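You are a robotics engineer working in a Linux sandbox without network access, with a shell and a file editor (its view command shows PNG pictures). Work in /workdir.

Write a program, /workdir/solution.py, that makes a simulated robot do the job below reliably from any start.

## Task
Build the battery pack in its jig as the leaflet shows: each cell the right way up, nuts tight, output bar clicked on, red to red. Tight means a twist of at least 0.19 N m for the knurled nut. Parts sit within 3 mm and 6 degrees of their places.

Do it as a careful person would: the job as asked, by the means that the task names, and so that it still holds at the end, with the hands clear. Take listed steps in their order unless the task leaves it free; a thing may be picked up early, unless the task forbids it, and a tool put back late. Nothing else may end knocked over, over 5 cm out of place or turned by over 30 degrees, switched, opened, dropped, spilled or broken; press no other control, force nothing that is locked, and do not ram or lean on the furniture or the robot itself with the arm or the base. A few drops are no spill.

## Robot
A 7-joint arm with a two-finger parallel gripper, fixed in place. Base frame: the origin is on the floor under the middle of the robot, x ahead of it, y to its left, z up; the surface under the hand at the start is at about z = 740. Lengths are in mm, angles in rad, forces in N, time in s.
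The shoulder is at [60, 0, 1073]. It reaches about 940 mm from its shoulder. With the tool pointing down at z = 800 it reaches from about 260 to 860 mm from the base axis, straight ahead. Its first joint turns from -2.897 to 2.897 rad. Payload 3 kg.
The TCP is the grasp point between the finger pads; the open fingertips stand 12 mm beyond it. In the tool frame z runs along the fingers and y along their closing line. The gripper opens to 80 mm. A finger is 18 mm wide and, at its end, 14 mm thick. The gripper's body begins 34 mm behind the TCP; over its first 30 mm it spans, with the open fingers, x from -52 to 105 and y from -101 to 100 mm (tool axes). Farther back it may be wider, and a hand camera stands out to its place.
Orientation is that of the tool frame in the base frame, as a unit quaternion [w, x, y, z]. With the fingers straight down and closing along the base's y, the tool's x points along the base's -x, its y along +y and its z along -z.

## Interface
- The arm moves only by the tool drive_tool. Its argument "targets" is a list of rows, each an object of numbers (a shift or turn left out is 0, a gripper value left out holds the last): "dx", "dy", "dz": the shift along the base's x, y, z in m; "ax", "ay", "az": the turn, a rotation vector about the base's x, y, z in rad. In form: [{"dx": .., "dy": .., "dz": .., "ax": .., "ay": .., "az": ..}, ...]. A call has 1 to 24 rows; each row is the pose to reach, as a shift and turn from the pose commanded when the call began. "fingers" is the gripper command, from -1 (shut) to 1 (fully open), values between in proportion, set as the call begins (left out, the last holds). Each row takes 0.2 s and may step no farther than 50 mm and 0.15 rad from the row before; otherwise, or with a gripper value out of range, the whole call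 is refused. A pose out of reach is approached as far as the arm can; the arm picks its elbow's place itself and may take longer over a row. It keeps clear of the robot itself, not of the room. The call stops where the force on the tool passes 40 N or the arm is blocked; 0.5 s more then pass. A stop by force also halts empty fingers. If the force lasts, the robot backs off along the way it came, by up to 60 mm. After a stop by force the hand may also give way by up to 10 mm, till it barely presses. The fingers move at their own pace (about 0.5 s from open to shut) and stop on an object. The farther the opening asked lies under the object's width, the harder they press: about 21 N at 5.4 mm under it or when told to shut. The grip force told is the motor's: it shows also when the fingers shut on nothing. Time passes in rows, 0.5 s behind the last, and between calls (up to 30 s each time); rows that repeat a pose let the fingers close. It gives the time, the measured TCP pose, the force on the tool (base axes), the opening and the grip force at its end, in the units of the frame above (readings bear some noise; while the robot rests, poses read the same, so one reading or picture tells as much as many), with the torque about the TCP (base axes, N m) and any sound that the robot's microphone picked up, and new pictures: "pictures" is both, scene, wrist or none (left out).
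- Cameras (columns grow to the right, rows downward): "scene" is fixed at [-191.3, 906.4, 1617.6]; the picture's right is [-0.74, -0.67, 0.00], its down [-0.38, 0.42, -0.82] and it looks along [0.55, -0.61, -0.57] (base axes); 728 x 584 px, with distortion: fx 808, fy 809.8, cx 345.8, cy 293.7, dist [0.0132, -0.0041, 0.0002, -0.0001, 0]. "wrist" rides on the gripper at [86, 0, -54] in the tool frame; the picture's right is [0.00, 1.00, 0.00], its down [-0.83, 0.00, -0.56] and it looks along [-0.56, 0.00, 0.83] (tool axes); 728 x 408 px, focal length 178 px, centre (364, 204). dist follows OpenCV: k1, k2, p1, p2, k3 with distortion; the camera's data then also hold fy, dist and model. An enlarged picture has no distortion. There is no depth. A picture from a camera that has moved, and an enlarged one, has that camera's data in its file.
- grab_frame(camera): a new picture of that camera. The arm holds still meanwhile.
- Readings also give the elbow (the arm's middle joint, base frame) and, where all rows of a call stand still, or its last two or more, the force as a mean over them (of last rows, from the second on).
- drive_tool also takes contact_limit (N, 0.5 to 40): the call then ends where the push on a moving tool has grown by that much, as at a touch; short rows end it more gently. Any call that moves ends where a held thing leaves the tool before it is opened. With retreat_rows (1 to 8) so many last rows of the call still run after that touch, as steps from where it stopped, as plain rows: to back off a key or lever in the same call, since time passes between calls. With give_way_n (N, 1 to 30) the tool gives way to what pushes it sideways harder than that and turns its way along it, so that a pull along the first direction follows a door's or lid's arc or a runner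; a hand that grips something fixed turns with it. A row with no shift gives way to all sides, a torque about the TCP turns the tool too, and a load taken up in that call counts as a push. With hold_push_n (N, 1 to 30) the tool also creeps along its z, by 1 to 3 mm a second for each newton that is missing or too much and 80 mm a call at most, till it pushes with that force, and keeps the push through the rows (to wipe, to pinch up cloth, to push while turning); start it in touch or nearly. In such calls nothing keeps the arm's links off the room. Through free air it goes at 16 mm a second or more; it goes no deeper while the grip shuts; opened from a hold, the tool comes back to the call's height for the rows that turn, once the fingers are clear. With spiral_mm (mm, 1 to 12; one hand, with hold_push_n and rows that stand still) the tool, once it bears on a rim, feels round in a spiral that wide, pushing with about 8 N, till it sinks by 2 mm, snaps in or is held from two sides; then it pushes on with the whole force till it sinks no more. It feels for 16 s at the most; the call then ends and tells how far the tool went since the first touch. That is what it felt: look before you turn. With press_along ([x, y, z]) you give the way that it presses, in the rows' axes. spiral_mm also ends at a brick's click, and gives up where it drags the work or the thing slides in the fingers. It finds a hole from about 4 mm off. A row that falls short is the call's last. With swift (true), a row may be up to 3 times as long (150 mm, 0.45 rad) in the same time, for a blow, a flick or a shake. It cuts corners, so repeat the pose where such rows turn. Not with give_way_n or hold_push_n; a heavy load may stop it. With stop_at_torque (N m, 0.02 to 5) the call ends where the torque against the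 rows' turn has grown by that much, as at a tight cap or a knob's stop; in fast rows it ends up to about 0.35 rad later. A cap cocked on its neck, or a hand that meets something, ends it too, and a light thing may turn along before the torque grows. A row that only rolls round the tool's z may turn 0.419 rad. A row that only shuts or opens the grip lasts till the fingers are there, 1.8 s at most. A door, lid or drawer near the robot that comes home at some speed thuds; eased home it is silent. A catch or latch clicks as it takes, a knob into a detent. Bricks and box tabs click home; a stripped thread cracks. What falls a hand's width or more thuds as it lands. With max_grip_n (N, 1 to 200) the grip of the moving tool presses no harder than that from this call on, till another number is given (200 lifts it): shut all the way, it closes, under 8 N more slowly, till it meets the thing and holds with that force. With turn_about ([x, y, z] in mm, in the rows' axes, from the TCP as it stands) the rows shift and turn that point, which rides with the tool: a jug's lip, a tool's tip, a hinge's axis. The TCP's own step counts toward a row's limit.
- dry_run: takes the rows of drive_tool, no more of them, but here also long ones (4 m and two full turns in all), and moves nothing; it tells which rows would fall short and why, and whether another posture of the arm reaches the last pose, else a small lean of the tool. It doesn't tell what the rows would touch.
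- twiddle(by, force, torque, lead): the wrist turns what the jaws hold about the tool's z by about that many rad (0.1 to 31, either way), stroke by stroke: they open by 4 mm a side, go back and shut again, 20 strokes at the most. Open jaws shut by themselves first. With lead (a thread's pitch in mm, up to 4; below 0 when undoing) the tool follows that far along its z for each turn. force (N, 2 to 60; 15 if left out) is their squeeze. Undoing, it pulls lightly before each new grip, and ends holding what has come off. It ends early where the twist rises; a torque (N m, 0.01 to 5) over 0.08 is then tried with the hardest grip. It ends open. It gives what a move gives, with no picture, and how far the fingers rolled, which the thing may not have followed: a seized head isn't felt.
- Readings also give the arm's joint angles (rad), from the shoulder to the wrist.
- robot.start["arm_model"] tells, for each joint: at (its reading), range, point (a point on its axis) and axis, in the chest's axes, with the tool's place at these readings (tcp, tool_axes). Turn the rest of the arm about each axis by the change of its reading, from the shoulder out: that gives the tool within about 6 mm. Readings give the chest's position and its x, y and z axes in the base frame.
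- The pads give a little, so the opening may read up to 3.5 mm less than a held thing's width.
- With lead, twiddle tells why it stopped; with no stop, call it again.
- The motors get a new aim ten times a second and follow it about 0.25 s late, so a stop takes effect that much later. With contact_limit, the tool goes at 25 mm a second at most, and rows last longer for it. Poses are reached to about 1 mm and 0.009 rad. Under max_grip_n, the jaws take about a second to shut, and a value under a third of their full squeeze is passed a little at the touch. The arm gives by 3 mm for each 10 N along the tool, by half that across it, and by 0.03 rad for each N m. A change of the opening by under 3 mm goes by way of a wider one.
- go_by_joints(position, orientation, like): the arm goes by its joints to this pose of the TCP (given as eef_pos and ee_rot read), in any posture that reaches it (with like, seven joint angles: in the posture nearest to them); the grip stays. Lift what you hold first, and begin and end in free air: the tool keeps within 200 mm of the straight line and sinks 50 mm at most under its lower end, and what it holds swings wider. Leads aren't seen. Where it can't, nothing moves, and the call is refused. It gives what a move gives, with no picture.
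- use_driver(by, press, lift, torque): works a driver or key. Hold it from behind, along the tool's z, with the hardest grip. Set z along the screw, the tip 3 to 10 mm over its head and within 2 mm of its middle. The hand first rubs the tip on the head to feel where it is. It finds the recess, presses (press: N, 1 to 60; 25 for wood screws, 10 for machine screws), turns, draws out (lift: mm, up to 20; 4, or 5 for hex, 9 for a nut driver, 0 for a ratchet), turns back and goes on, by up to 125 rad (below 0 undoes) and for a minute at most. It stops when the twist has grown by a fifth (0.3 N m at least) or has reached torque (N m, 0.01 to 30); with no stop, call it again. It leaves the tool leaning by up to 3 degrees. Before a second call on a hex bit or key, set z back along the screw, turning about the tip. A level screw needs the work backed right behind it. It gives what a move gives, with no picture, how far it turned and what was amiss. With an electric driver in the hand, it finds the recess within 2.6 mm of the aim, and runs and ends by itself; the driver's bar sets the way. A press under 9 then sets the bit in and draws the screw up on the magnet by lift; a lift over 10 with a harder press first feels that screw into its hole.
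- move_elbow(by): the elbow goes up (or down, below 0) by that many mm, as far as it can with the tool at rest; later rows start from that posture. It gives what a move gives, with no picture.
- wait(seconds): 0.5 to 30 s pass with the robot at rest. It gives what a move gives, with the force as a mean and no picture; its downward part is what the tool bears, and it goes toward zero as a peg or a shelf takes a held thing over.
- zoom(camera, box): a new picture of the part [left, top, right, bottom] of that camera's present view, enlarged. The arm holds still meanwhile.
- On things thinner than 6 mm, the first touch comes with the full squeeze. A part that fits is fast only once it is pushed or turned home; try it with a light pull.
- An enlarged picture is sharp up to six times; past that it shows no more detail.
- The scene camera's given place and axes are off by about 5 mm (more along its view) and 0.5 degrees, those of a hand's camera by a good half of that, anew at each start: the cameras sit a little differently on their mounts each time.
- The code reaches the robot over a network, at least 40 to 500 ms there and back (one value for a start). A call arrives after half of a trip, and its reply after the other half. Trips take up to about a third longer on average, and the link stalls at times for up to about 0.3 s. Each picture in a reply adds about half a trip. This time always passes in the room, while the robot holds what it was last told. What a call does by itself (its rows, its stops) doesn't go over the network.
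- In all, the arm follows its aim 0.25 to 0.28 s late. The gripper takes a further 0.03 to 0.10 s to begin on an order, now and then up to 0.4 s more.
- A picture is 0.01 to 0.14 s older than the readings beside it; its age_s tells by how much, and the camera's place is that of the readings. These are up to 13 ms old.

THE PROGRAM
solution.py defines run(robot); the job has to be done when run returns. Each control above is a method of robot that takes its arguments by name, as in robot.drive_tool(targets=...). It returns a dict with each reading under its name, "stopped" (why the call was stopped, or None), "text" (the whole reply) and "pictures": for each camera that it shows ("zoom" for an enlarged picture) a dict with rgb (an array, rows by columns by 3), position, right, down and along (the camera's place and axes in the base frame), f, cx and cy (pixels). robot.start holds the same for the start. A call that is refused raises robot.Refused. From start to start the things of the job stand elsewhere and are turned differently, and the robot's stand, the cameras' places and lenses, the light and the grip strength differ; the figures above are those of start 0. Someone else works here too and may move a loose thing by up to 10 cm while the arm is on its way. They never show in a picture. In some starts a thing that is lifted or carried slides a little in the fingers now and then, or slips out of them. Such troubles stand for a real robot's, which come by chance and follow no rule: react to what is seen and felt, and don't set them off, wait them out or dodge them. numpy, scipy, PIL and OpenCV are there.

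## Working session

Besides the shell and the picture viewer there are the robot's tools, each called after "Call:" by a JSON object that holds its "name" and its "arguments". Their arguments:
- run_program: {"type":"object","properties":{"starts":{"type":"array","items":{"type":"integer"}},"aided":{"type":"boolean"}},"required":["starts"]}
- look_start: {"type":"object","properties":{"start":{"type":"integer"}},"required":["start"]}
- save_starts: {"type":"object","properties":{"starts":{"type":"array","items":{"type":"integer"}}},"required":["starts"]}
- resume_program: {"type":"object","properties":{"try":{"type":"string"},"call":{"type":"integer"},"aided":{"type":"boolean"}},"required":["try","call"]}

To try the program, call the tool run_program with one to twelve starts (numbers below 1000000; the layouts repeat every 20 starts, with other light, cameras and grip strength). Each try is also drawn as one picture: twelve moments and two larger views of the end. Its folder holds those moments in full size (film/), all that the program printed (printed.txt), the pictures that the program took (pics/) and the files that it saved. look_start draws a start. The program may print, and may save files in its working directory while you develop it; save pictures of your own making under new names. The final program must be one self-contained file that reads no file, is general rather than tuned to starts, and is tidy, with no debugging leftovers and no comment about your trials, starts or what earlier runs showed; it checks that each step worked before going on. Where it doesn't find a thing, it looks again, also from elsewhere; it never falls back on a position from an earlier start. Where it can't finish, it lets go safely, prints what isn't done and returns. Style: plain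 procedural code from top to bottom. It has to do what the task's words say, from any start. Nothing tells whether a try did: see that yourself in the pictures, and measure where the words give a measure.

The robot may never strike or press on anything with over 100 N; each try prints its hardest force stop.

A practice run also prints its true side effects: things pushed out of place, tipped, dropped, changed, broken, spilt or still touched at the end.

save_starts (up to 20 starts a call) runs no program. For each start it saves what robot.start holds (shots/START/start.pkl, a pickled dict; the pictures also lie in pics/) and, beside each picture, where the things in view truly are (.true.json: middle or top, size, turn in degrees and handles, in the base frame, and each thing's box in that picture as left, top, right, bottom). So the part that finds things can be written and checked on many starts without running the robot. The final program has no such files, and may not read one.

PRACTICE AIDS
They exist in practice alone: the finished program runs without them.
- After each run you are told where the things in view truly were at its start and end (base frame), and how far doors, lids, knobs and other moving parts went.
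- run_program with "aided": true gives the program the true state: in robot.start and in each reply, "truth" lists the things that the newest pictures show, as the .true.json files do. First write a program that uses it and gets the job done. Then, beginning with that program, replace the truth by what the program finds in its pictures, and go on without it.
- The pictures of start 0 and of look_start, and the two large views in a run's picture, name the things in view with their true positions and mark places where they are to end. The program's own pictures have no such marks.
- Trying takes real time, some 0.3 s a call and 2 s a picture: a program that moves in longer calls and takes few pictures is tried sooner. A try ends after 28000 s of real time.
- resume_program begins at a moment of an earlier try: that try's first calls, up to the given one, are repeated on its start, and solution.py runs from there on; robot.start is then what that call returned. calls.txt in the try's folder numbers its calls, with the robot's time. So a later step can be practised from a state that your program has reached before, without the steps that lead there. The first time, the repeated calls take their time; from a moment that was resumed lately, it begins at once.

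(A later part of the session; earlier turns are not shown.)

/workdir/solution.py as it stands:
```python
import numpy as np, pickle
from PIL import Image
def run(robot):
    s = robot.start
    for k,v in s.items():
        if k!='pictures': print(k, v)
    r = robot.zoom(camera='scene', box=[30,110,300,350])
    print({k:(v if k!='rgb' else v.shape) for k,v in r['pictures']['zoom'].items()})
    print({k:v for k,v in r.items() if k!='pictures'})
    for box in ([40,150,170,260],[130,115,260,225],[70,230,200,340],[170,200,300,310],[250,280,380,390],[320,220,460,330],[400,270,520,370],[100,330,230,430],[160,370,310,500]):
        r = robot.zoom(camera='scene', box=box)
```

View /workdir/runs/002_start0/pics/001_zoom.png

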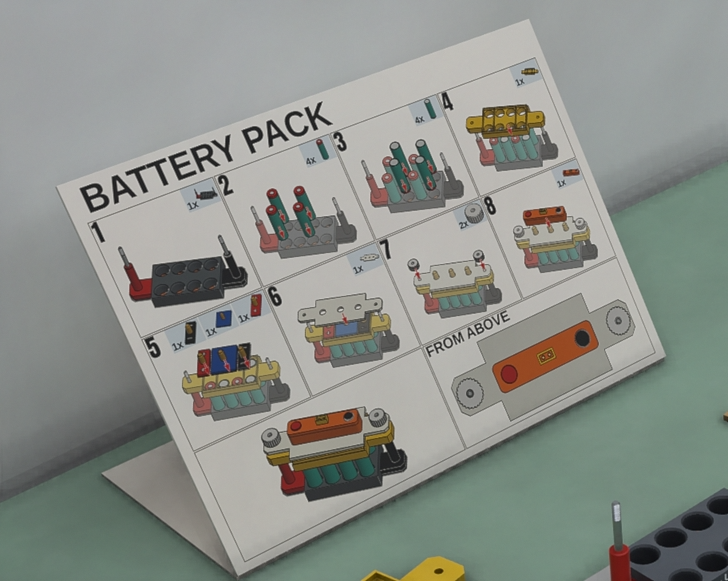

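View /workdir/runs/002_start0/pics/006_zoom.png

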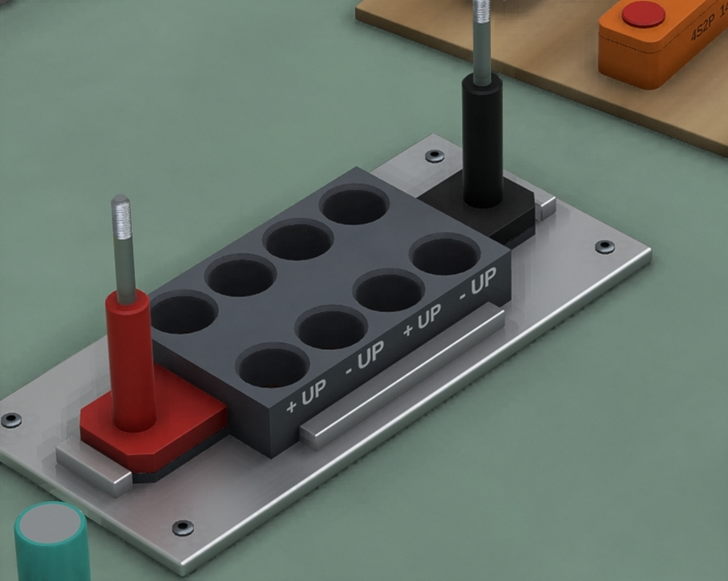

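View /workdir/runs/002_start0/pics/007_zoom.png

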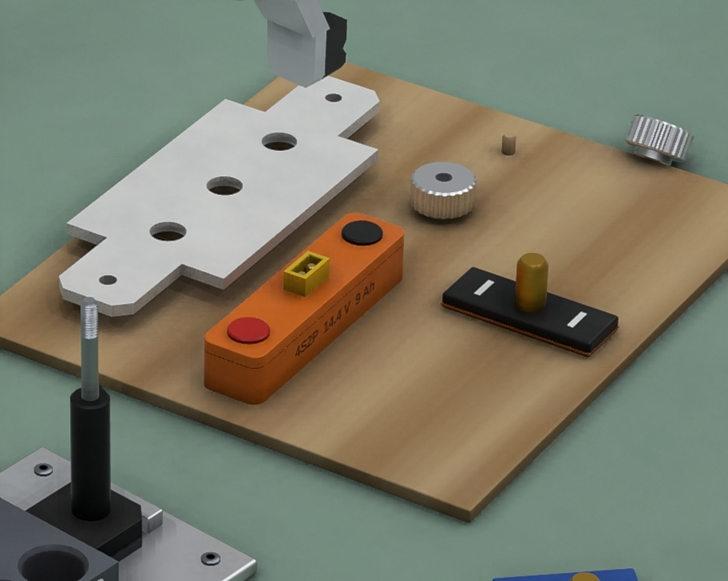

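View /workdir/runs/002_start0/film.png

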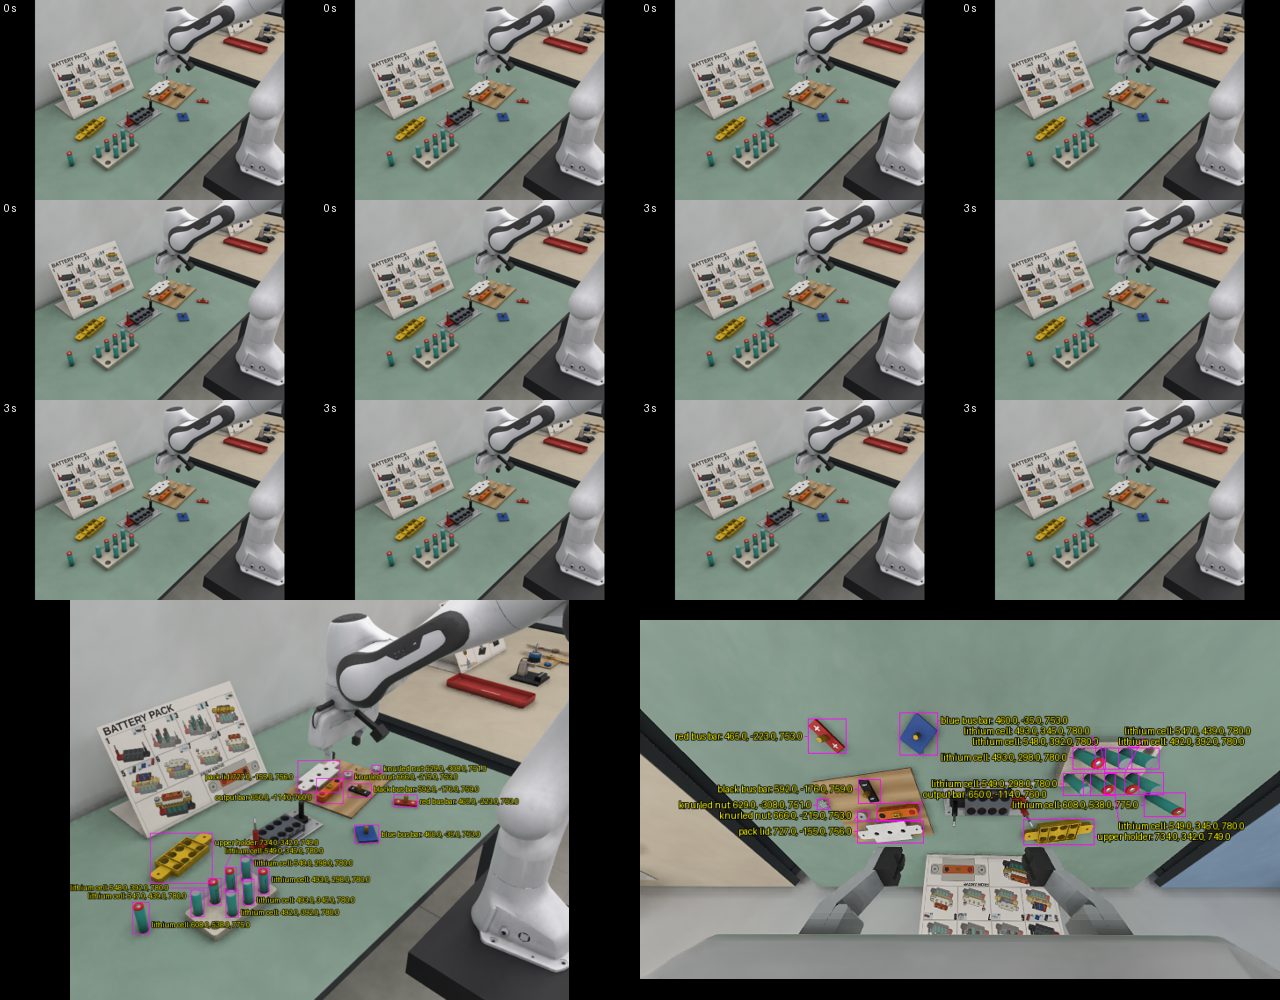

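View /workdir/runs/002_start0/pics/002_zoom.png

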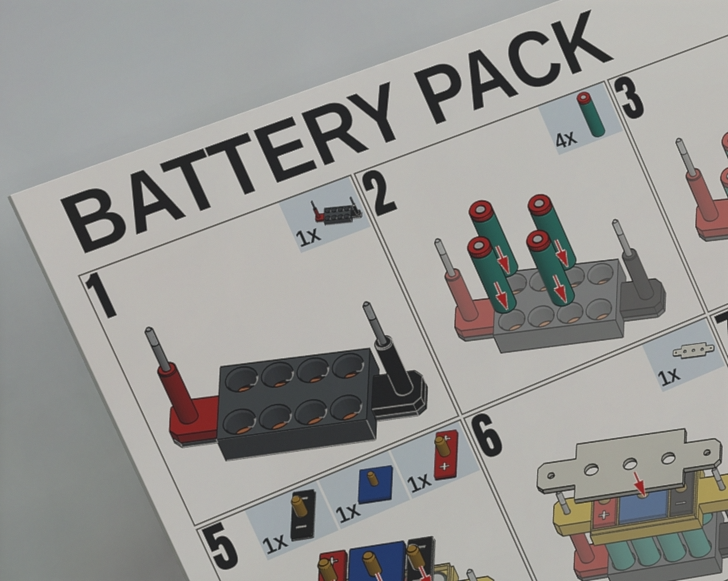

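View /workdir/runs/002_start0/pics/003_zoom.png

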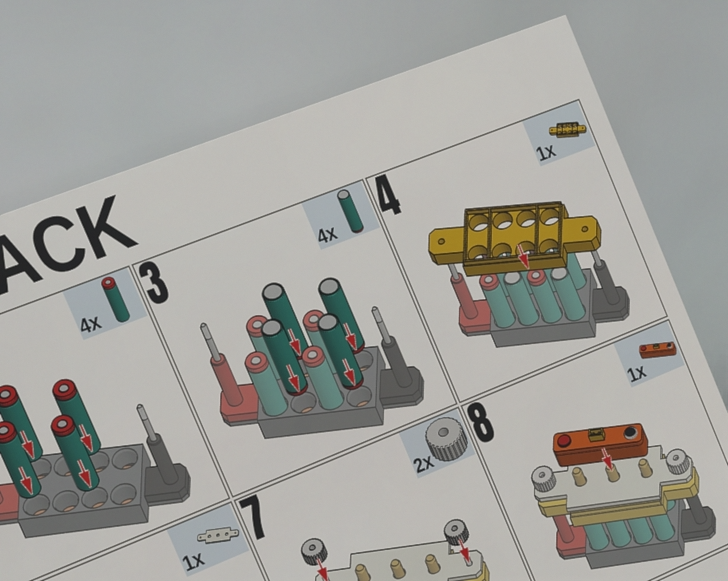

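View /workdir/runs/002_start0/pics/004_zoom.png

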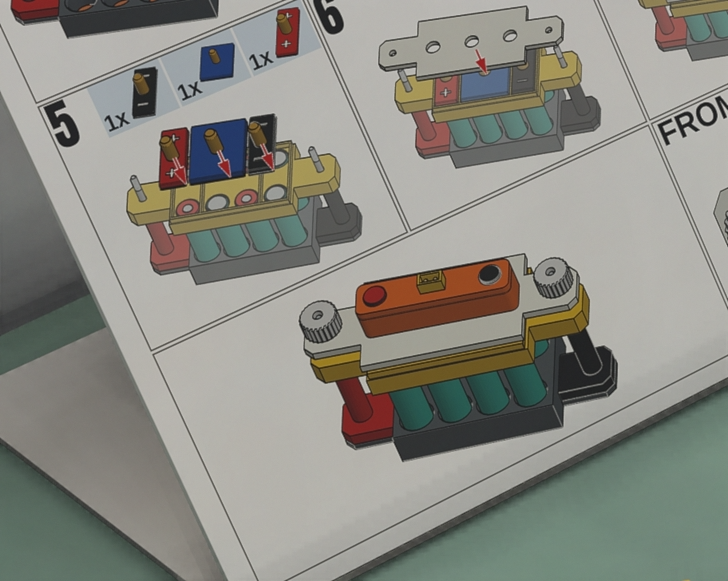

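View /workdir/runs/002_start0/pics/009_zoom.png

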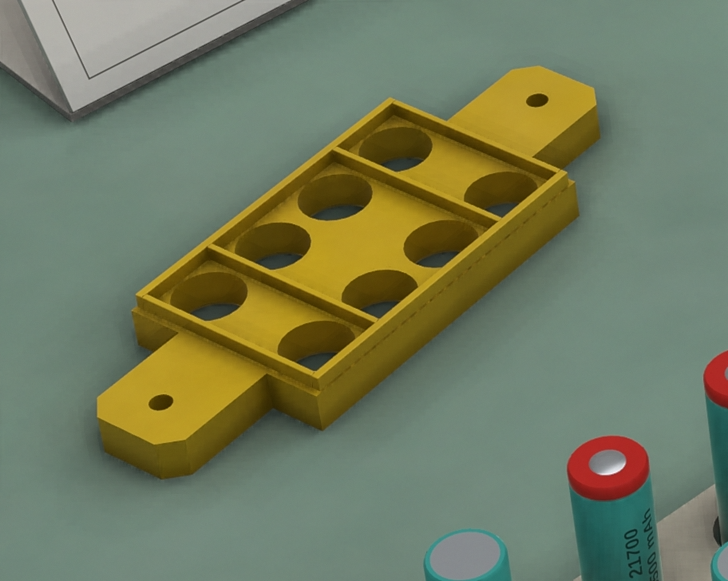

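View /workdir/runs/002_start0/pics/010_zoom.png

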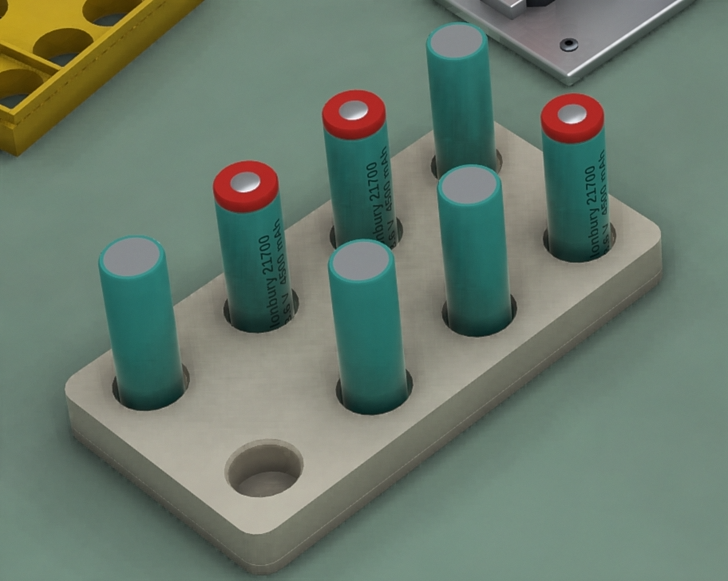

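```bash
cd /workdir; mkdir -p dev; cat > dev/mont.py <<'EOF'
import sys, cv2, numpy as np
def mont(files, out, cols, scale=1.0, crop=None, labels=None):
    ims=[]
    for i,f in enumerate(files):
        im=cv2.imread(f) if isinstance(f,str) else f
        if crop: im=im[crop[1]:crop[3],crop[0]:crop[2]]
        im=cv2.resize(im,None,fx=scale,fy=scale,interpolation=cv2.INTER_AREA if scale<1 else cv2.INTER_CUBIC)
        lab = labels[i] if labels else (f.split('/')[-1] if isinstance(f,str) else str(i))
        cv2.putText(im,str(lab),(4,16),0,0.5,(0,255,255),1)
        ims.append(im)
    h=max(i.shape[0] for i in ims); w=max(i.shape[1] for i in ims)
    rows=(len(ims)+cols-1)//cols
    M=np.zeros((rows*h,cols*w,3),np.uint8)
    for k,i in enumerate(ims):
        M[k//cols*h:k//cols*h+i.shape[0],k%cols*w:k%cols*w+i.shape[1]]=i
    cv2.imwrite(out,M)
if __name__=='__main__':
    mont(sys.argv[4:],sys.argv[1],int(sys.argv[2]),float(sys.argv[3]))
EOF
python3 - <<'EOF'
import sys; sys.path.insert(0,'dev')
from mont import mont
mont([f'shots/{i}/pics/000_scene.png' for i in range(1,10)],'dev/m1.png',3,0.8,labels=list(range(1,10)))
mont([f'shots/{i}/pics/000_scene.png' for i in range(10,20)],'dev/m2.png',4,0.65,labels=list(range(10,20)))
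import json
for i in range(20):
    t=json.load(open(f'shots/{i}/pics/000_scene.true.json'))['things']
    t2=json.load(open(f'shots/{i}/pics/000_wrist.true.json'))['things']
    seen={}
    for o in t+t2: seen[(o['name'],tuple(o['centre']))]=o
    print(i,len(t),len(t2),len(seen), ' '.join(f"{o['name'].split()[0][:3]}{[int(c) for c in o['centre']]}/{int(o['yaw'])}/t{o['tilt']}".replace(' ','') for o in seen.values()))
EOF
```

```text
0 16 16 16 lit[608,538,775]/73/t0 lit[549,345,780]/-89/t0 lit[492,392,780]/-89/t180 lit[547,439,780]/-89/t180 lit[493,298,780]/-89/t0 lit[548,392,780]/-89/t0 lit[493,345,780]/-89/t180 lit[549,298,780]/-89/t180 upp[734,342,749]/-79/t0 red[465,-223,753]/-58/t0 blu[460,-35,753]/-131/t0 bla[592,-176,759]/-81/t0 pac[727,-155,756]/-81/t0 knu[666,-215,753]/-81/t0 knu[629,-308,751]/20/t38 out[650,-114,760]/-81/t0
1 16 16 16 lit[525,381,775]/167/t0 lit[707,315,780]/-87/t0 lit[649,359,780]/-87/t180 lit[703,409,780]/-87/t180 lit[582,110,775]/140/t0 lit[705,362,780]/-87/t0 lit[651,312,780]/-87/t180 lit[710,268,780]/-87/t180 upp[822,149,749]/-104/t0 red[670,-291,759]/-89/t0 blu[477,8,753]/-143/t0 bla[669,-226,759]/-89/t0 pac[806,-222,756]/-89/t0 knu[688,-337,753]/58/t0 knu[800,-359,751]/169/t35 out[737,-157,760]/93/t0
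2 16 16 16 lit[617,459,775]/-32/t0 lit[648,302,780]/-90/t0 lit[592,349,780]/-90/t180 lit[648,396,780]/-90/t180 lit[528,139,775]/-46/t0 lit[648,349,780]/-90/t0 lit[592,302,780]/-90/t180 lit[648,255,780]/-90/t180 upp[837,371,749]/-4/t0 red[552,-317,757]/-104/t20 blu[576,-94,759]/3/t0 bla[532,-201,759]/73/t10 pac[718,-203,756]/-99/t0 knu[641,-242,753]/-99/t0 knu[819,-256,747]/17/t0 out[658,-140,760]/-99/t0
3 16 16 16 lit[642,546,780]/-90/t0 lit[698,452,780]/-90/t0 lit[642,499,780]/-90/t180 lit[698,546,780]/-90/t180 lit[569,278,775]/132/t0 lit[776,443,775]/124/t0 lit[642,452,780]/-90/t180 lit[698,405,780]/-90/t180 upp[639,661,749]/18/t0 red[624,-127,759]/152/t0 blu[652,67,759]/-139/t0 bla[665,-34,759]/-93/t0 pac[802,-42,756]/-93/t0 knu[729,-123,753]/138/t0 knu[735,-221,747]/-36/t0 out[735,15,760]/-93/t0
4 16 16 16 lit[430,462,775]/-56/t0 lit[661,352,780]/-92/t0 lit[607,400,780]/-92/t180 lit[664,446,780]/-92/t180 lit[547,166,775]/-50/t0 lit[663,399,780]/-92/t0 lit[605,353,780]/-92/t180 lit[659,305,780]/-92/t180 upp[758,251,749]/-89/t0 red[468,-162,753]/23/t0 blu[441,-14,753]/103/t0 bla[634,-194,759]/-100/t0 pac[764,-176,756]/-90/t0 knu[694,-226,753]/-90/t0 knu[672,-270,753]/-69/t0 out[694,-123,760]/-90/t0
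5 16 16 16 lit[466,386,775]/-120/t0 lit[633,346,780]/-90/t0 lit[578,393,780]/-90/t180 lit[634,440,780]/-90/t180 lit[444,265,775]/-119/t0 lit[634,393,780]/-90/t0 lit[577,346,780]/-90/t180 lit[633,299,780]/-90/t180 upp[734,383,749]/73/t0 red[548,-222,757]/86/t6 blu[608,-63,759]/177/t0 bla[497,-135,753]/-44/t0 pac[763,-159,756]/-97/t0 knu[687,-200,753]/-97/t0 knu[647,-249,753]/-100/t0 out[695,-51,760]/-110/t0
6 16 16 16 lit[642,494,775]/159/t0 lit[601,262,775]/-101/t0 lit[422,373,780]/-108/t180 lit[490,401,780]/-108/t180 lit[356,271,775]/-53/t0 lit[475,356,780]/-108/t0 lit[408,328,780]/-108/t180 lit[447,266,780]/-108/t180 upp[683,200,749]/89/t0 red[402,-241,753]/-69/t0 blu[394,-51,753]/103/t0 bla[560,-142,759]/-91/t0 pac[697,-145,756]/-91/t0 knu[628,-222,753]/168/t0 knu[698,-346,747]/59/t0 out[628,-90,760]/-91/t0
7 16 16 16 lit[522,514,775]/174/t0 lit[648,402,780]/-90/t0 lit[592,449,780]/-90/t180 lit[648,496,780]/-90/t180 lit[494,206,775]/-101/t0 lit[648,449,780]/-90/t0 lit[592,402,780]/-90/t180 lit[648,355,780]/-90/t180 upp[791,405,749]/-115/t0 red[608,-180,759]/-166/t0 blu[512,2,757]/109/t6 bla[543,-107,759]/-114/t0 pac[716,-77,756]/-87/t0 knu[649,-130,753]/-87/t0 knu[698,-275,747]/38/t0 out[644,-28,760]/-87/t0
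8 16 16 16 lit[522,285,775]/2/t0 lit[710,321,780]/-90/t0 lit[654,368,780]/-90/t180 lit[710,415,780]/-90/t180 lit[576,208,775]/12/t0 lit[710,368,780]/-90/t0 lit[654,321,780]/-90/t180 lit[710,274,780]/-90/t180 upp[795,300,749]/-90/t0 red[650,-331,758]/135/t9 blu[655,-98,759]/10/t0 bla[636,-188,759]/116/t0 pac[793,-193,756]/-91/t0 knu[711,-230,753]/88/t0 knu[813,-358,747]/-40/t0 out[724,-138,760]/-91/t0
9 16 16 16 lit[454,410,775]/-118/t0 lit[659,325,780]/-63/t0 lit[587,341,780]/-63/t180 lit[616,409,780]/-63/t180 lit[448,121,775]/-59/t0 lit[637,367,780]/-63/t0 lit[609,299,780]/-63/t180 lit[680,283,780]/-63/t180 upp[685,87,749]/76/t0 red[380,-293,753]/-57/t0 blu[495,-106,759]/-93/t0 bla[459,-183,759]/-8/t0 pac[628,-193,756]/-93/t0 knu[555,-239,753]/-93/t0 knu[511,-371,747]/-20/t0 out[561,-136,760]/-93/t0
10 16 16 16 lit[477,533,775]/-70/t0 lit[655,413,780]/-124/t0 lit[635,483,780]/-124/t180 lit[708,491,780]/-124/t180 lit[443,209,775]/-148/t0 lit[682,452,780]/-124/t0 lit[609,444,780]/-124/t180 lit[629,374,780]/-124/t180 upp[372,277,749]/87/t0 red[495,-176,757]/33/t8 blu[538,22,759]/-161/t0 bla[403,-35,753]/-116/t0 pac[695,-95,756]/-90/t0 knu[625,-145,753]/-90/t0 knu[444,-266,747]/-52/t0 out[625,-42,760]/-90/t0
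11 16 16 16 lit[461,415,775]/67/t0 lit[638,424,780]/-88/t0 lit[580,469,780]/-88/t180 lit[634,518,780]/-88/t180 lit[521,277,775]/89/t0 lit[636,471,780]/-88/t0 lit[582,422,780]/-88/t180 lit[640,377,780]/-88/t180 upp[802,480,749]/-8/t0 red[486,-210,759]/-38/t0 blu[443,-4,757]/7/t7 bla[507,-87,759]/-114/t0 pac[641,-126,756]/-91/t0 knu[570,-175,753]/-91/t0 knu[565,-261,751]/70/t38 out[752,87,755]/20/t0
12 16 16 16 lit[454,456,775]/100/t0 lit[648,401,780]/-90/t0 lit[592,448,780]/-90/t180 lit[648,495,780]/-90/t180 lit[509,301,775]/-105/t0 lit[772,453,775]/-164/t0 lit[592,401,780]/-90/t180 lit[648,354,780]/-90/t180 upp[761,241,749]/98/t0 red[612,-192,759]/163/t0 blu[462,43,753]/178/t0 bla[564,-79,757]/-103/t7 pac[761,-92,756]/-94/t0 knu[687,-137,753]/-94/t0 knu[634,-299,747]/-120/t0 out[695,-35,760]/-94/t0
13 16 16 16 lit[577,402,775]/139/t0 lit[755,233,775]/-117/t0 lit[642,399,780]/-90/t180 lit[698,446,780]/-90/t180 lit[566,251,775]/156/t0 lit[698,399,780]/-90/t0 lit[642,352,780]/-90/t180 lit[698,305,780]/-90/t180 upp[675,562,749]/-172/t0 red[465,-267,753]/37/t0 blu[461,9,753]/-147/t0 bla[678,-140,759]/-17/t0 pac[817,-165,756]/-93/t0 knu[745,-212,753]/-93/t0 knu[700,-295,751]/-145/t41 out[750,-109,760]/-93/t0
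14 16 16 16 lit[383,363,775]/99/t0 lit[588,275,780]/-94/t0 lit[536,326,780]/-94/t180 lit[595,368,780]/-94/t180 lit[438,214,775]/122/t0 lit[591,322,780]/-94/t0 lit[532,279,780]/-94/t180 lit[584,228,780]/-94/t180 upp[702,279,749]/108/t0 red[341,-248,753]/88/t0 blu[416,-103,753]/136/t0 bla[528,-166,759]/-7/t0 pac[699,-187,756]/-88/t0 knu[630,-239,753]/-88/t0 knu[675,-395,747]/34/t0 out[593,-94,760]/-4/t0
15 16 16 16 lit[445,471,775]/-149/t0 lit[595,389,780]/-87/t0 lit[536,433,780]/-87/t180 lit[590,483,780]/-87/t180 lit[541,339,780]/-87/t0 lit[592,436,780]/-87/t0 lit[539,386,780]/-87/t180 lit[597,342,780]/-87/t180 upp[736,474,749]/-114/t0 red[411,-106,753]/175/t0 blu[534,10,757]/37/t5 bla[440,45,753]/-105/t0 pac[745,-95,756]/-90/t0 knu[620,-106,753]/175/t0 knu[698,-283,747]/-170/t0 out[675,-42,760]/-90/t0
16 16 16 16 lit[518,564,775]/-112/t0 lit[576,349,780]/-83/t0 lit[514,389,780]/-83/t180 lit[564,442,780]/-83/t180 lit[416,226,775]/-139/t0 lit[570,396,780]/-83/t0 lit[520,342,780]/-83/t180 lit[582,303,780]/-83/t180 upp[711,271,749]/-69/t0 red[488,-275,758]/108/t8 blu[476,-86,758]/-162/t8 bla[537,-154,759]/-86/t0 pac[674,-145,756]/-86/t0 knu[572,-206,753]/137/t0 knu[602,-364,747]/32/t0 out[600,-97,760]/-86/t0
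17 16 16 16 lit[691,619,775]/2/t0 lit[800,444,775]/-33/t0 lit[592,498,780]/-90/t180 lit[648,545,780]/-90/t180 lit[462,217,775]/80/t0 lit[731,476,775]/97/t0 lit[592,451,780]/-90/t180 lit[648,404,780]/-90/t180 upp[767,235,749]/-93/t0 red[642,-118,759]/173/t0 blu[497,59,753]/-42/t0 bla[439,-99,753]/-168/t0 pac[759,-63,756]/-85/t0 knu[693,-119,753]/-85/t0 knu[666,-206,751]/-105/t42 out[685,-16,760]/-85/t0
18 16 16 16 lit[726,400,775]/-98/t0 lit[661,234,780]/-105/t0 lit[619,294,780]/-105/t180 lit[686,325,780]/-105/t180 lit[473,48,775]/-77/t0 lit[673,279,780]/-105/t0 lit[607,248,780]/-105/t180 lit[649,188,780]/-105/t180 upp[745,30,749]/82/t0 red[520,-412,753]/-25/t0 blu[513,-115,757]/-34/t8 bla[582,-235,759]/-91/t0 pac[719,-237,756]/-91/t0 knu[616,-304,753]/55/t0 knu[719,-438,747]/8/t0 out[649,-183,760]/-91/t0
19 16 16 16 lit[399,324,775]/-91/t0 lit[714,284,775]/62/t0 lit[592,349,780]/-90/t180 lit[648,396,780]/-90/t180 lit[519,191,775]/136/t0 lit[648,349,780]/-90/t0 lit[592,302,780]/-90/t180 lit[648,255,780]/-90/t180 upp[734,156,749]/-94/t0 red[533,-386,753]/-9/t0 blu[443,-13,753]/-119/t0 bla[473,-134,753]/-92/t0 pac[757,-190,756]/-89/t0 knu[680,-256,753]/103/t0 knu[674,-371,747]/-13/t0 out[671,-119,760]/-111/t0
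```

View /workdir/dev/m1.png

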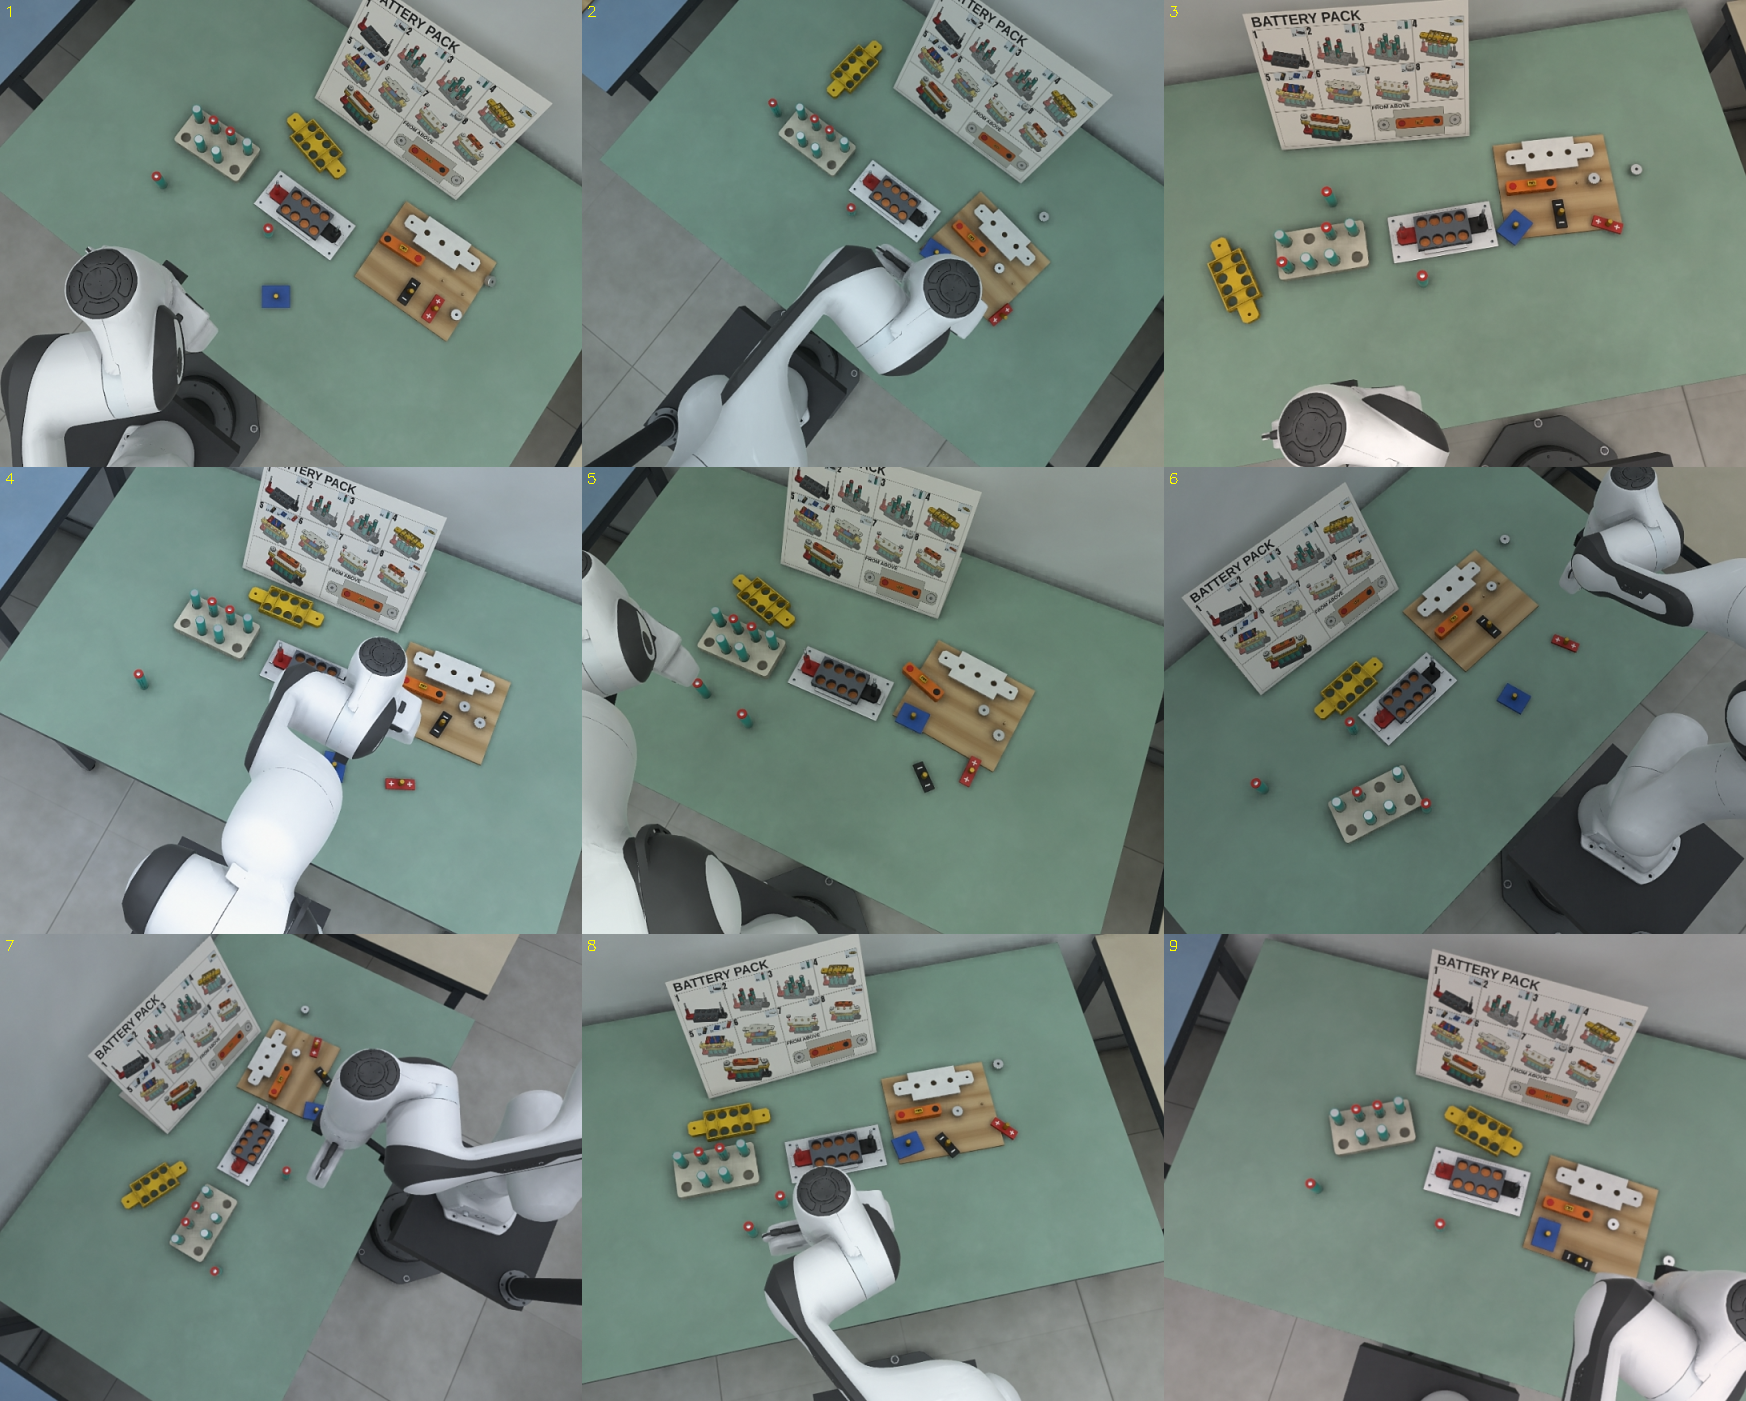

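View /workdir/dev/m2.png

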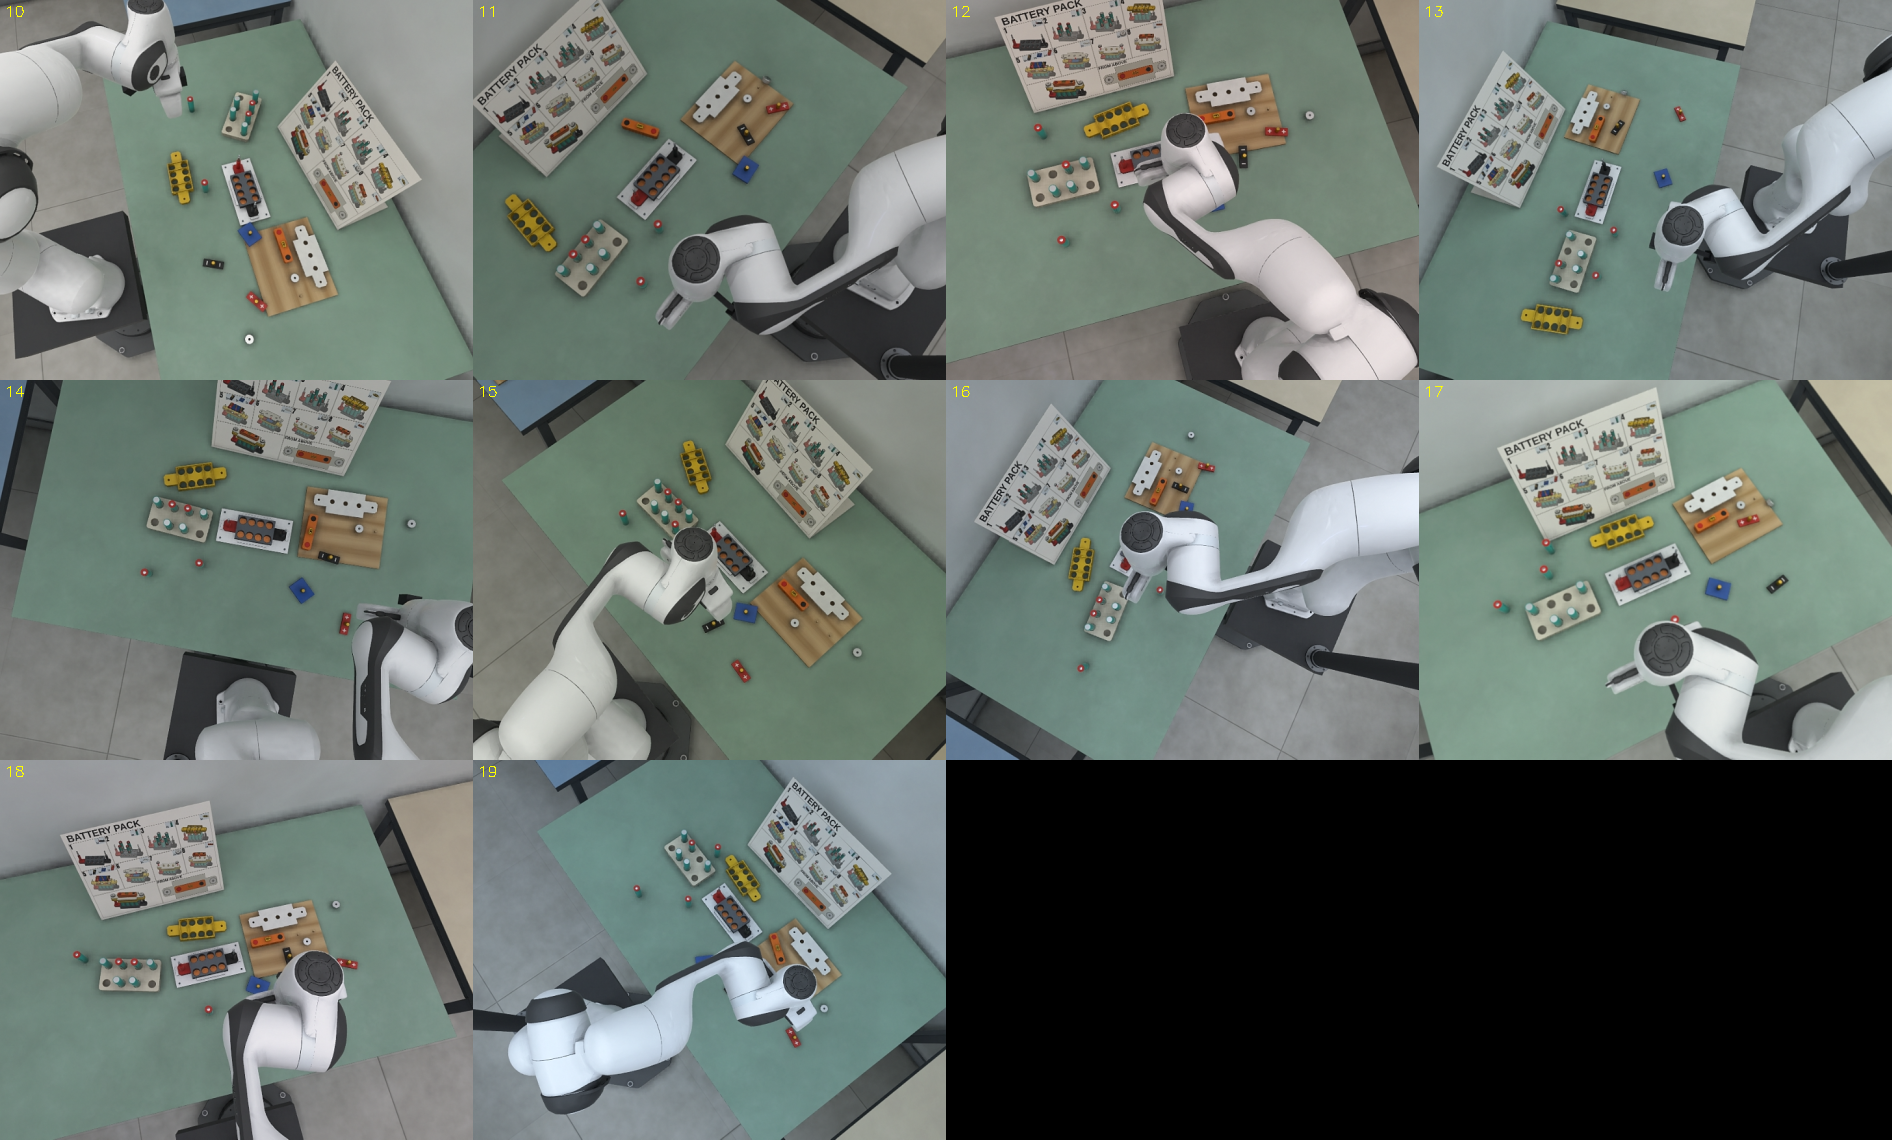

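```bash
cd /workdir; python3 - <<'EOF'
import pickle, numpy as np
for i in range(20):
    s=pickle.load(open(f'shots/{i}/start.pkl','rb'))
    p=s['pictures']
    sc=p['scene']; w=p['wrist']
    print(i,s['eef_pos'],s['ee_rot'],s['chest position'],'| scene',sc['position'],sc['along'],sc['f'],'| wrist',np.round(w['position']-np.array(s['eef_pos']),1),w['along'],w['f'],w['cx'],w['cy'],w.get('dist'),w['rgb'].shape)
EOF
```

```text
0 [476.1, 52.9, 1027.7] [0.0, 0.0, 1.0, 0.0] [-0.1, 0.1, 1073.0] | scene [-191.3  906.4 1617.6] [ 0.5512 -0.6126 -0.5664] 808.0 | wrist [-85.6  -0.1  54.3] [ 5.633e-01 -1.000e-04 -8.263e-01] 177.8 364.0 204.0 None (408, 728, 3)
1 [348.8, 133.2, 1097.5] [0.0, 0.0, 1.0, 0.0] [0.3, 0.1, 1072.8] | scene [ 414.8  -24.3 1846.9] [ 0.1471  0.1127 -0.9827] 605.0 | wrist [-86.7  -0.4  54.1] [ 0.5618 -0.0009 -0.8273] 177.8 364.0 204.0 None (408, 728, 3)
2 [455.9, -82.2, 1053.1] [0.0, 0.0, 1.0, 0.0] [0.1, -0.1, 1073.0] | scene [3.8960e+02 1.5000e+00 1.8398e+03] [ 0.0947  0.0732 -0.9928] 534.8 | wrist [-86.   -0.2  54.1] [ 0.5633  0.     -0.8263] 177.8 364.0 204.0 None (408, 728, 3)
3 [327.2, 408.8, 1009.4] [0.0, 0.0, 1.0, 0.0] [0.1, -0.1, 1072.9] | scene [ 330.7  281.4 1859.5] [ 0.2824 -0.0472 -0.9581] 683.6 | wrist [-86.9  -0.1  54.1] [ 5.622e-01  3.000e-04 -8.270e-01] 177.8 364.0 204.0 None (408, 728, 3)
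4 [462.9, -31.0, 1000.5] [0.0, 0.0, 1.0, 0.0] [-0.1, 0.1, 1073.0] | scene [  27.2  -61.1 2135.5] [ 0.3337  0.1581 -0.9293] 808.0 | wrist [-86.5   0.2  54.1] [ 0.5616  0.0009 -0.8275] 177.8 364.0 204.0 None (408, 728, 3)
5 [415.0, 375.7, 1002.9] [0.0, 0.0, 1.0, 0.0] [-0.1, -0.0, 1073.1] | scene [ 235.2  -99.8 1787.3] [ 0.3249  0.1447 -0.9346] 614.0 | wrist [-86.6   0.5  54. ] [ 5.618e-01 -3.000e-04 -8.272e-01] 177.8 364.0 204.0 None (408, 728, 3)
6 [416.4, -271.2, 1025.7] [0.0, 0.0, 1.0, 0.0] [-0.1, 0.0, 1073.0] | scene [ 141.7  424.5 2156. ] [ 0.2358 -0.2385 -0.9421] 808.0 | wrist [-86.6  -0.6  54.4] [ 5.619e-01 -1.000e-04 -8.272e-01] 177.8 364.0 204.0 None (408, 728, 3)
7 [406.1, 181.3, 1092.5] [0.0, 0.0, 1.0, 0.0] [0.0, -0.0, 1073.0] | scene [ 391.3  443.6 1826.4] [ 0.1229 -0.2202 -0.9677] 503.5 | wrist [-85.9  -0.8  54.2] [ 0.5621 -0.0009 -0.8271] 177.8 364.0 204.0 None (408, 728, 3)
8 [393.7, 115.1, 1095.6] [0.0, 0.0, 1.0, 0.0] [-0.0, -0.0, 1073.0] | scene [ 155.1  115.1 2148.1] [ 0.3103 -0.0624 -0.9486] 808.0 | wrist [-86.1   0.8  54.3] [ 0.5618  0.0011 -0.8273] 177.8 364.0 204.0 None (408, 728, 3)
9 [397.7, -236.6, 1025.1] [0.0, 0.0, 1.0, 0.0] [0.0, -0.0, 1073.0] | scene [ 340.7   90.7 1839.8] [ 0.2123  0.062  -0.9752] 618.0 | wrist [-86.5  -0.2  53.9] [ 0.5617  0.001  -0.8273] 177.8 364.0 204.0 None (408, 728, 3)
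10 [404.9, 386.5, 1031.2] [0.0, 0.0, 1.0, 0.0] [-0.2, 0.0, 1072.8] | scene [ 388.7 -203.9 1774.8] [ 0.102   0.3542 -0.9296] 506.8 | wrist [-85.6  -0.5  54.4] [ 5.630e-01  4.000e-04 -8.265e-01] 177.8 364.0 204.0 None (408, 728, 3)
11 [322.9, 361.9, 1086.3] [0.0, 0.0, 1.0, 0.0] [-0.0, 0.0, 1072.9] | scene [ 238.4  465.8 2128.8] [ 0.1843 -0.2283 -0.956 ] 808.0 | wrist [-85.9  -0.2  54.3] [ 0.5631  0.0014 -0.8264] 177.8 364.0 204.0 None (408, 728, 3)
12 [492.5, 129.4, 1014.8] [0.0, 0.0, 1.0, 0.0] [-0.0, -0.1, 1073.1] | scene [ 187.8  238.5 2156.8] [ 0.2325 -0.06   -0.9707] 808.0 | wrist [-85.6   0.4  54.2] [ 0.5627  0.     -0.8266] 177.8 364.0 204.0 None (408, 728, 3)
13 [381.1, 300.1, 1025.2] [0.0, 0.0, 1.0, 0.0] [-0.1, 0.1, 1072.8] | scene [ 405.5  436.9 1856.9] [ 0.0869 -0.3105 -0.9466] 503.1 | wrist [-86.4  -0.5  54.3] [ 0.5609  0.001  -0.8279] 177.8 364.0 204.0 None (408, 728, 3)
14 [378.4, -267.6, 1007.6] [0.0, 0.0, 1.0, 0.0] [0.1, 0.0, 1072.9] | scene [ 359.2  123.3 1866.1] [ 0.0677  0.0124 -0.9976] 566.6 | wrist [-86.7   0.3  54.1] [ 0.5625  0.0013 -0.8268] 177.8 364.0 204.0 None (408, 728, 3)
15 [408.7, 88.8, 1081.8] [0.0, 0.0, 1.0, 0.0] [-0.1, 0.0, 1073.0] | scene [ 213.3 -151.  2168.5] [ 0.1967  0.2349 -0.9519] 758.3 | wrist [-86.2  -0.8  54.4] [ 5.628e-01 -5.000e-04 -8.266e-01] 177.8 364.0 204.0 None (408, 728, 3)
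16 [436.9, 211.0, 1075.9] [0.0, 0.0, 1.0, 0.0] [0.2, -0.0, 1073.0] | scene [ 317.6  330.3 1855.6] [ 0.0885 -0.1674 -0.9819] 482.4 | wrist [-86.6   0.3  54.3] [ 5.622e-01  4.000e-04 -8.270e-01] 177.8 364.0 204.0 None (408, 728, 3)
17 [369.2, 314.7, 1002.1] [0.0, 0.0, 1.0, 0.0] [-0.0, 0.1, 1073.1] | scene [ 337.5  367.1 1784.2] [ 0.2775 -0.129  -0.952 ] 590.4 | wrist [-86.2   0.7  54.4] [ 5.625e-01 -3.000e-04 -8.268e-01] 177.8 364.0 204.0 None (408, 728, 3)
18 [415.2, -127.3, 1065.0] [-0.001, 0.0, 1.0, 0.0] [-0.0, 0.2, 1072.8] | scene [ 333.1   28.2 1844.2] [ 0.276  -0.0655 -0.9589] 545.7 | wrist [-86.5  -1.   54.4] [ 5.615e-01  7.000e-04 -8.275e-01] 177.8 364.0 204.0 None (408, 728, 3)
19 [499.6, -235.4, 1056.7] [0.0, 0.0, 1.0, 0.0] [0.0, 0.1, 1073.0] | scene [ 268.4 -207.3 2162.5] [ 0.1297  0.1779 -0.9755] 644.1 | wrist [-86.8   0.1  54.4] [ 0.5626 -0.0013 -0.8267] 177.8 364.0 204.0 None (408, 728, 3)
```

```bash
cd /workdir; cat > dev/base.py <<'EOF'
import numpy as np, pickle, cv2
from scipy.spatial.transform import Rotation as Rot
DOWN = np.diag([-1.,1,-1])
def rz(a): return Rot.from_rotvec([0,0,a]).as_matrix()
def ry(a): return Rot.from_rotvec([0,a,0]).as_matrix()
def tool_R(yaw, tilt=0): return rz(yaw) @ ry(-tilt) @ DOWN
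S={}
LOG=[]
def note(r):
    if 'eef_pos' in r:
        S['p']=np.array(r['eef_pos'],float); q=r['ee_rot']
        S['R']=Rot.from_quat([q[1],q[2],q[3],q[0]]).as_matrix(); S['r']=r
    return r
def short(r):
    return ' | '.join(l for l in r['text'].split('\n') if not l.startswith(('chest','elbow')))
def move(robot,p,R=None,step=40,via=None,verbose=True,**kw):
    R=S['R'] if R is None else R
    for k in range(6):
        d=np.array(p,float)-S['p']; w=Rot.from_matrix(R@S['R'].T).as_rotvec()
        n=int(max(1,np.ceil(np.linalg.norm(d)/step),np.ceil(np.linalg.norm(w)/0.14)))
        rows=[dict(zip(('dx','dy','dz','ax','ay','az'),map(float,np.r_[d/1000,w]*(i+1)/n))) for i in range(min(n,24))]
        r=note(robot.drive_tool(targets=rows,**kw))
        if verbose: print('move',np.round(p,1),short(r))
        if n<=24 or r['stopped']: break
    return r
def proj(c,P):
    d=np.asarray(P,float)-c['position']
    z=d@c['along']
    return np.stack([c['cx']+c['f']*(d@c['right'])/z,c['cy']+c['f']*(d@c['down'])/z],-1)
def shot(robot,P,rad,cam='wrist'):
    c=robot.grab_frame(camera=cam)['pictures'][cam]
    u,v=proj(c,P); dist=(np.array(P)-c['position'])@c['along']
    H,W=c['rgb'].shape[:2]
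    hh=max(H/12,rad*c['f']/dist); hw=hh*W/H
    u=np.clip(u,hw,W-hw); v=np.clip(v,hh,H-hh)
    r=robot.zoom(camera=cam,box=[int(u-hw),int(v-hh),int(u+hw),int(v+hh)])
    z=r['pictures']['zoom']
    print('zoom',[int(u-hw),int(v-hh),int(u+hw),int(v+hh)],r['text'],z['f'],z['cx'],z['cy'],z['rgb'].shape)
    return z
EOF
cat dev/base.py > solution.py; cat >> solution.py <<'EOF'
def run(robot):
    note(robot.start)
    J=np.array([625,120,780.])
    for yaw,tilt,h,back in [(0,0,130,20),(0,-0.5,150,-20),(np.pi/2,0,130,20),(np.pi/2,-0.5,150,-20),(np.pi*0.99,0,130,20),(np.pi/2,0,200,20),(0,0,200,20),(-np.pi/2,0,130,20)]:
        R=tool_R(yaw,tilt)
        p=J+[0,0,h]-rz(yaw)@[back,0,0]
        move(robot,p,R)
        move(robot,p,R)
        z=shot(robot,J,75)
        r=note(robot.wait(seconds=1)); print(short(r))
        w=robot.grab_frame(camera='wrist')['pictures']['wrist']
        print('cam in tool',S['R'].T@(w['position']-S['p']),S['R'].T@w['along'],S['R'].T@w['right'])
        shot(robot,S['p']+[0,0,40],130,'scene')
EOF
```

```text
(no output)
```

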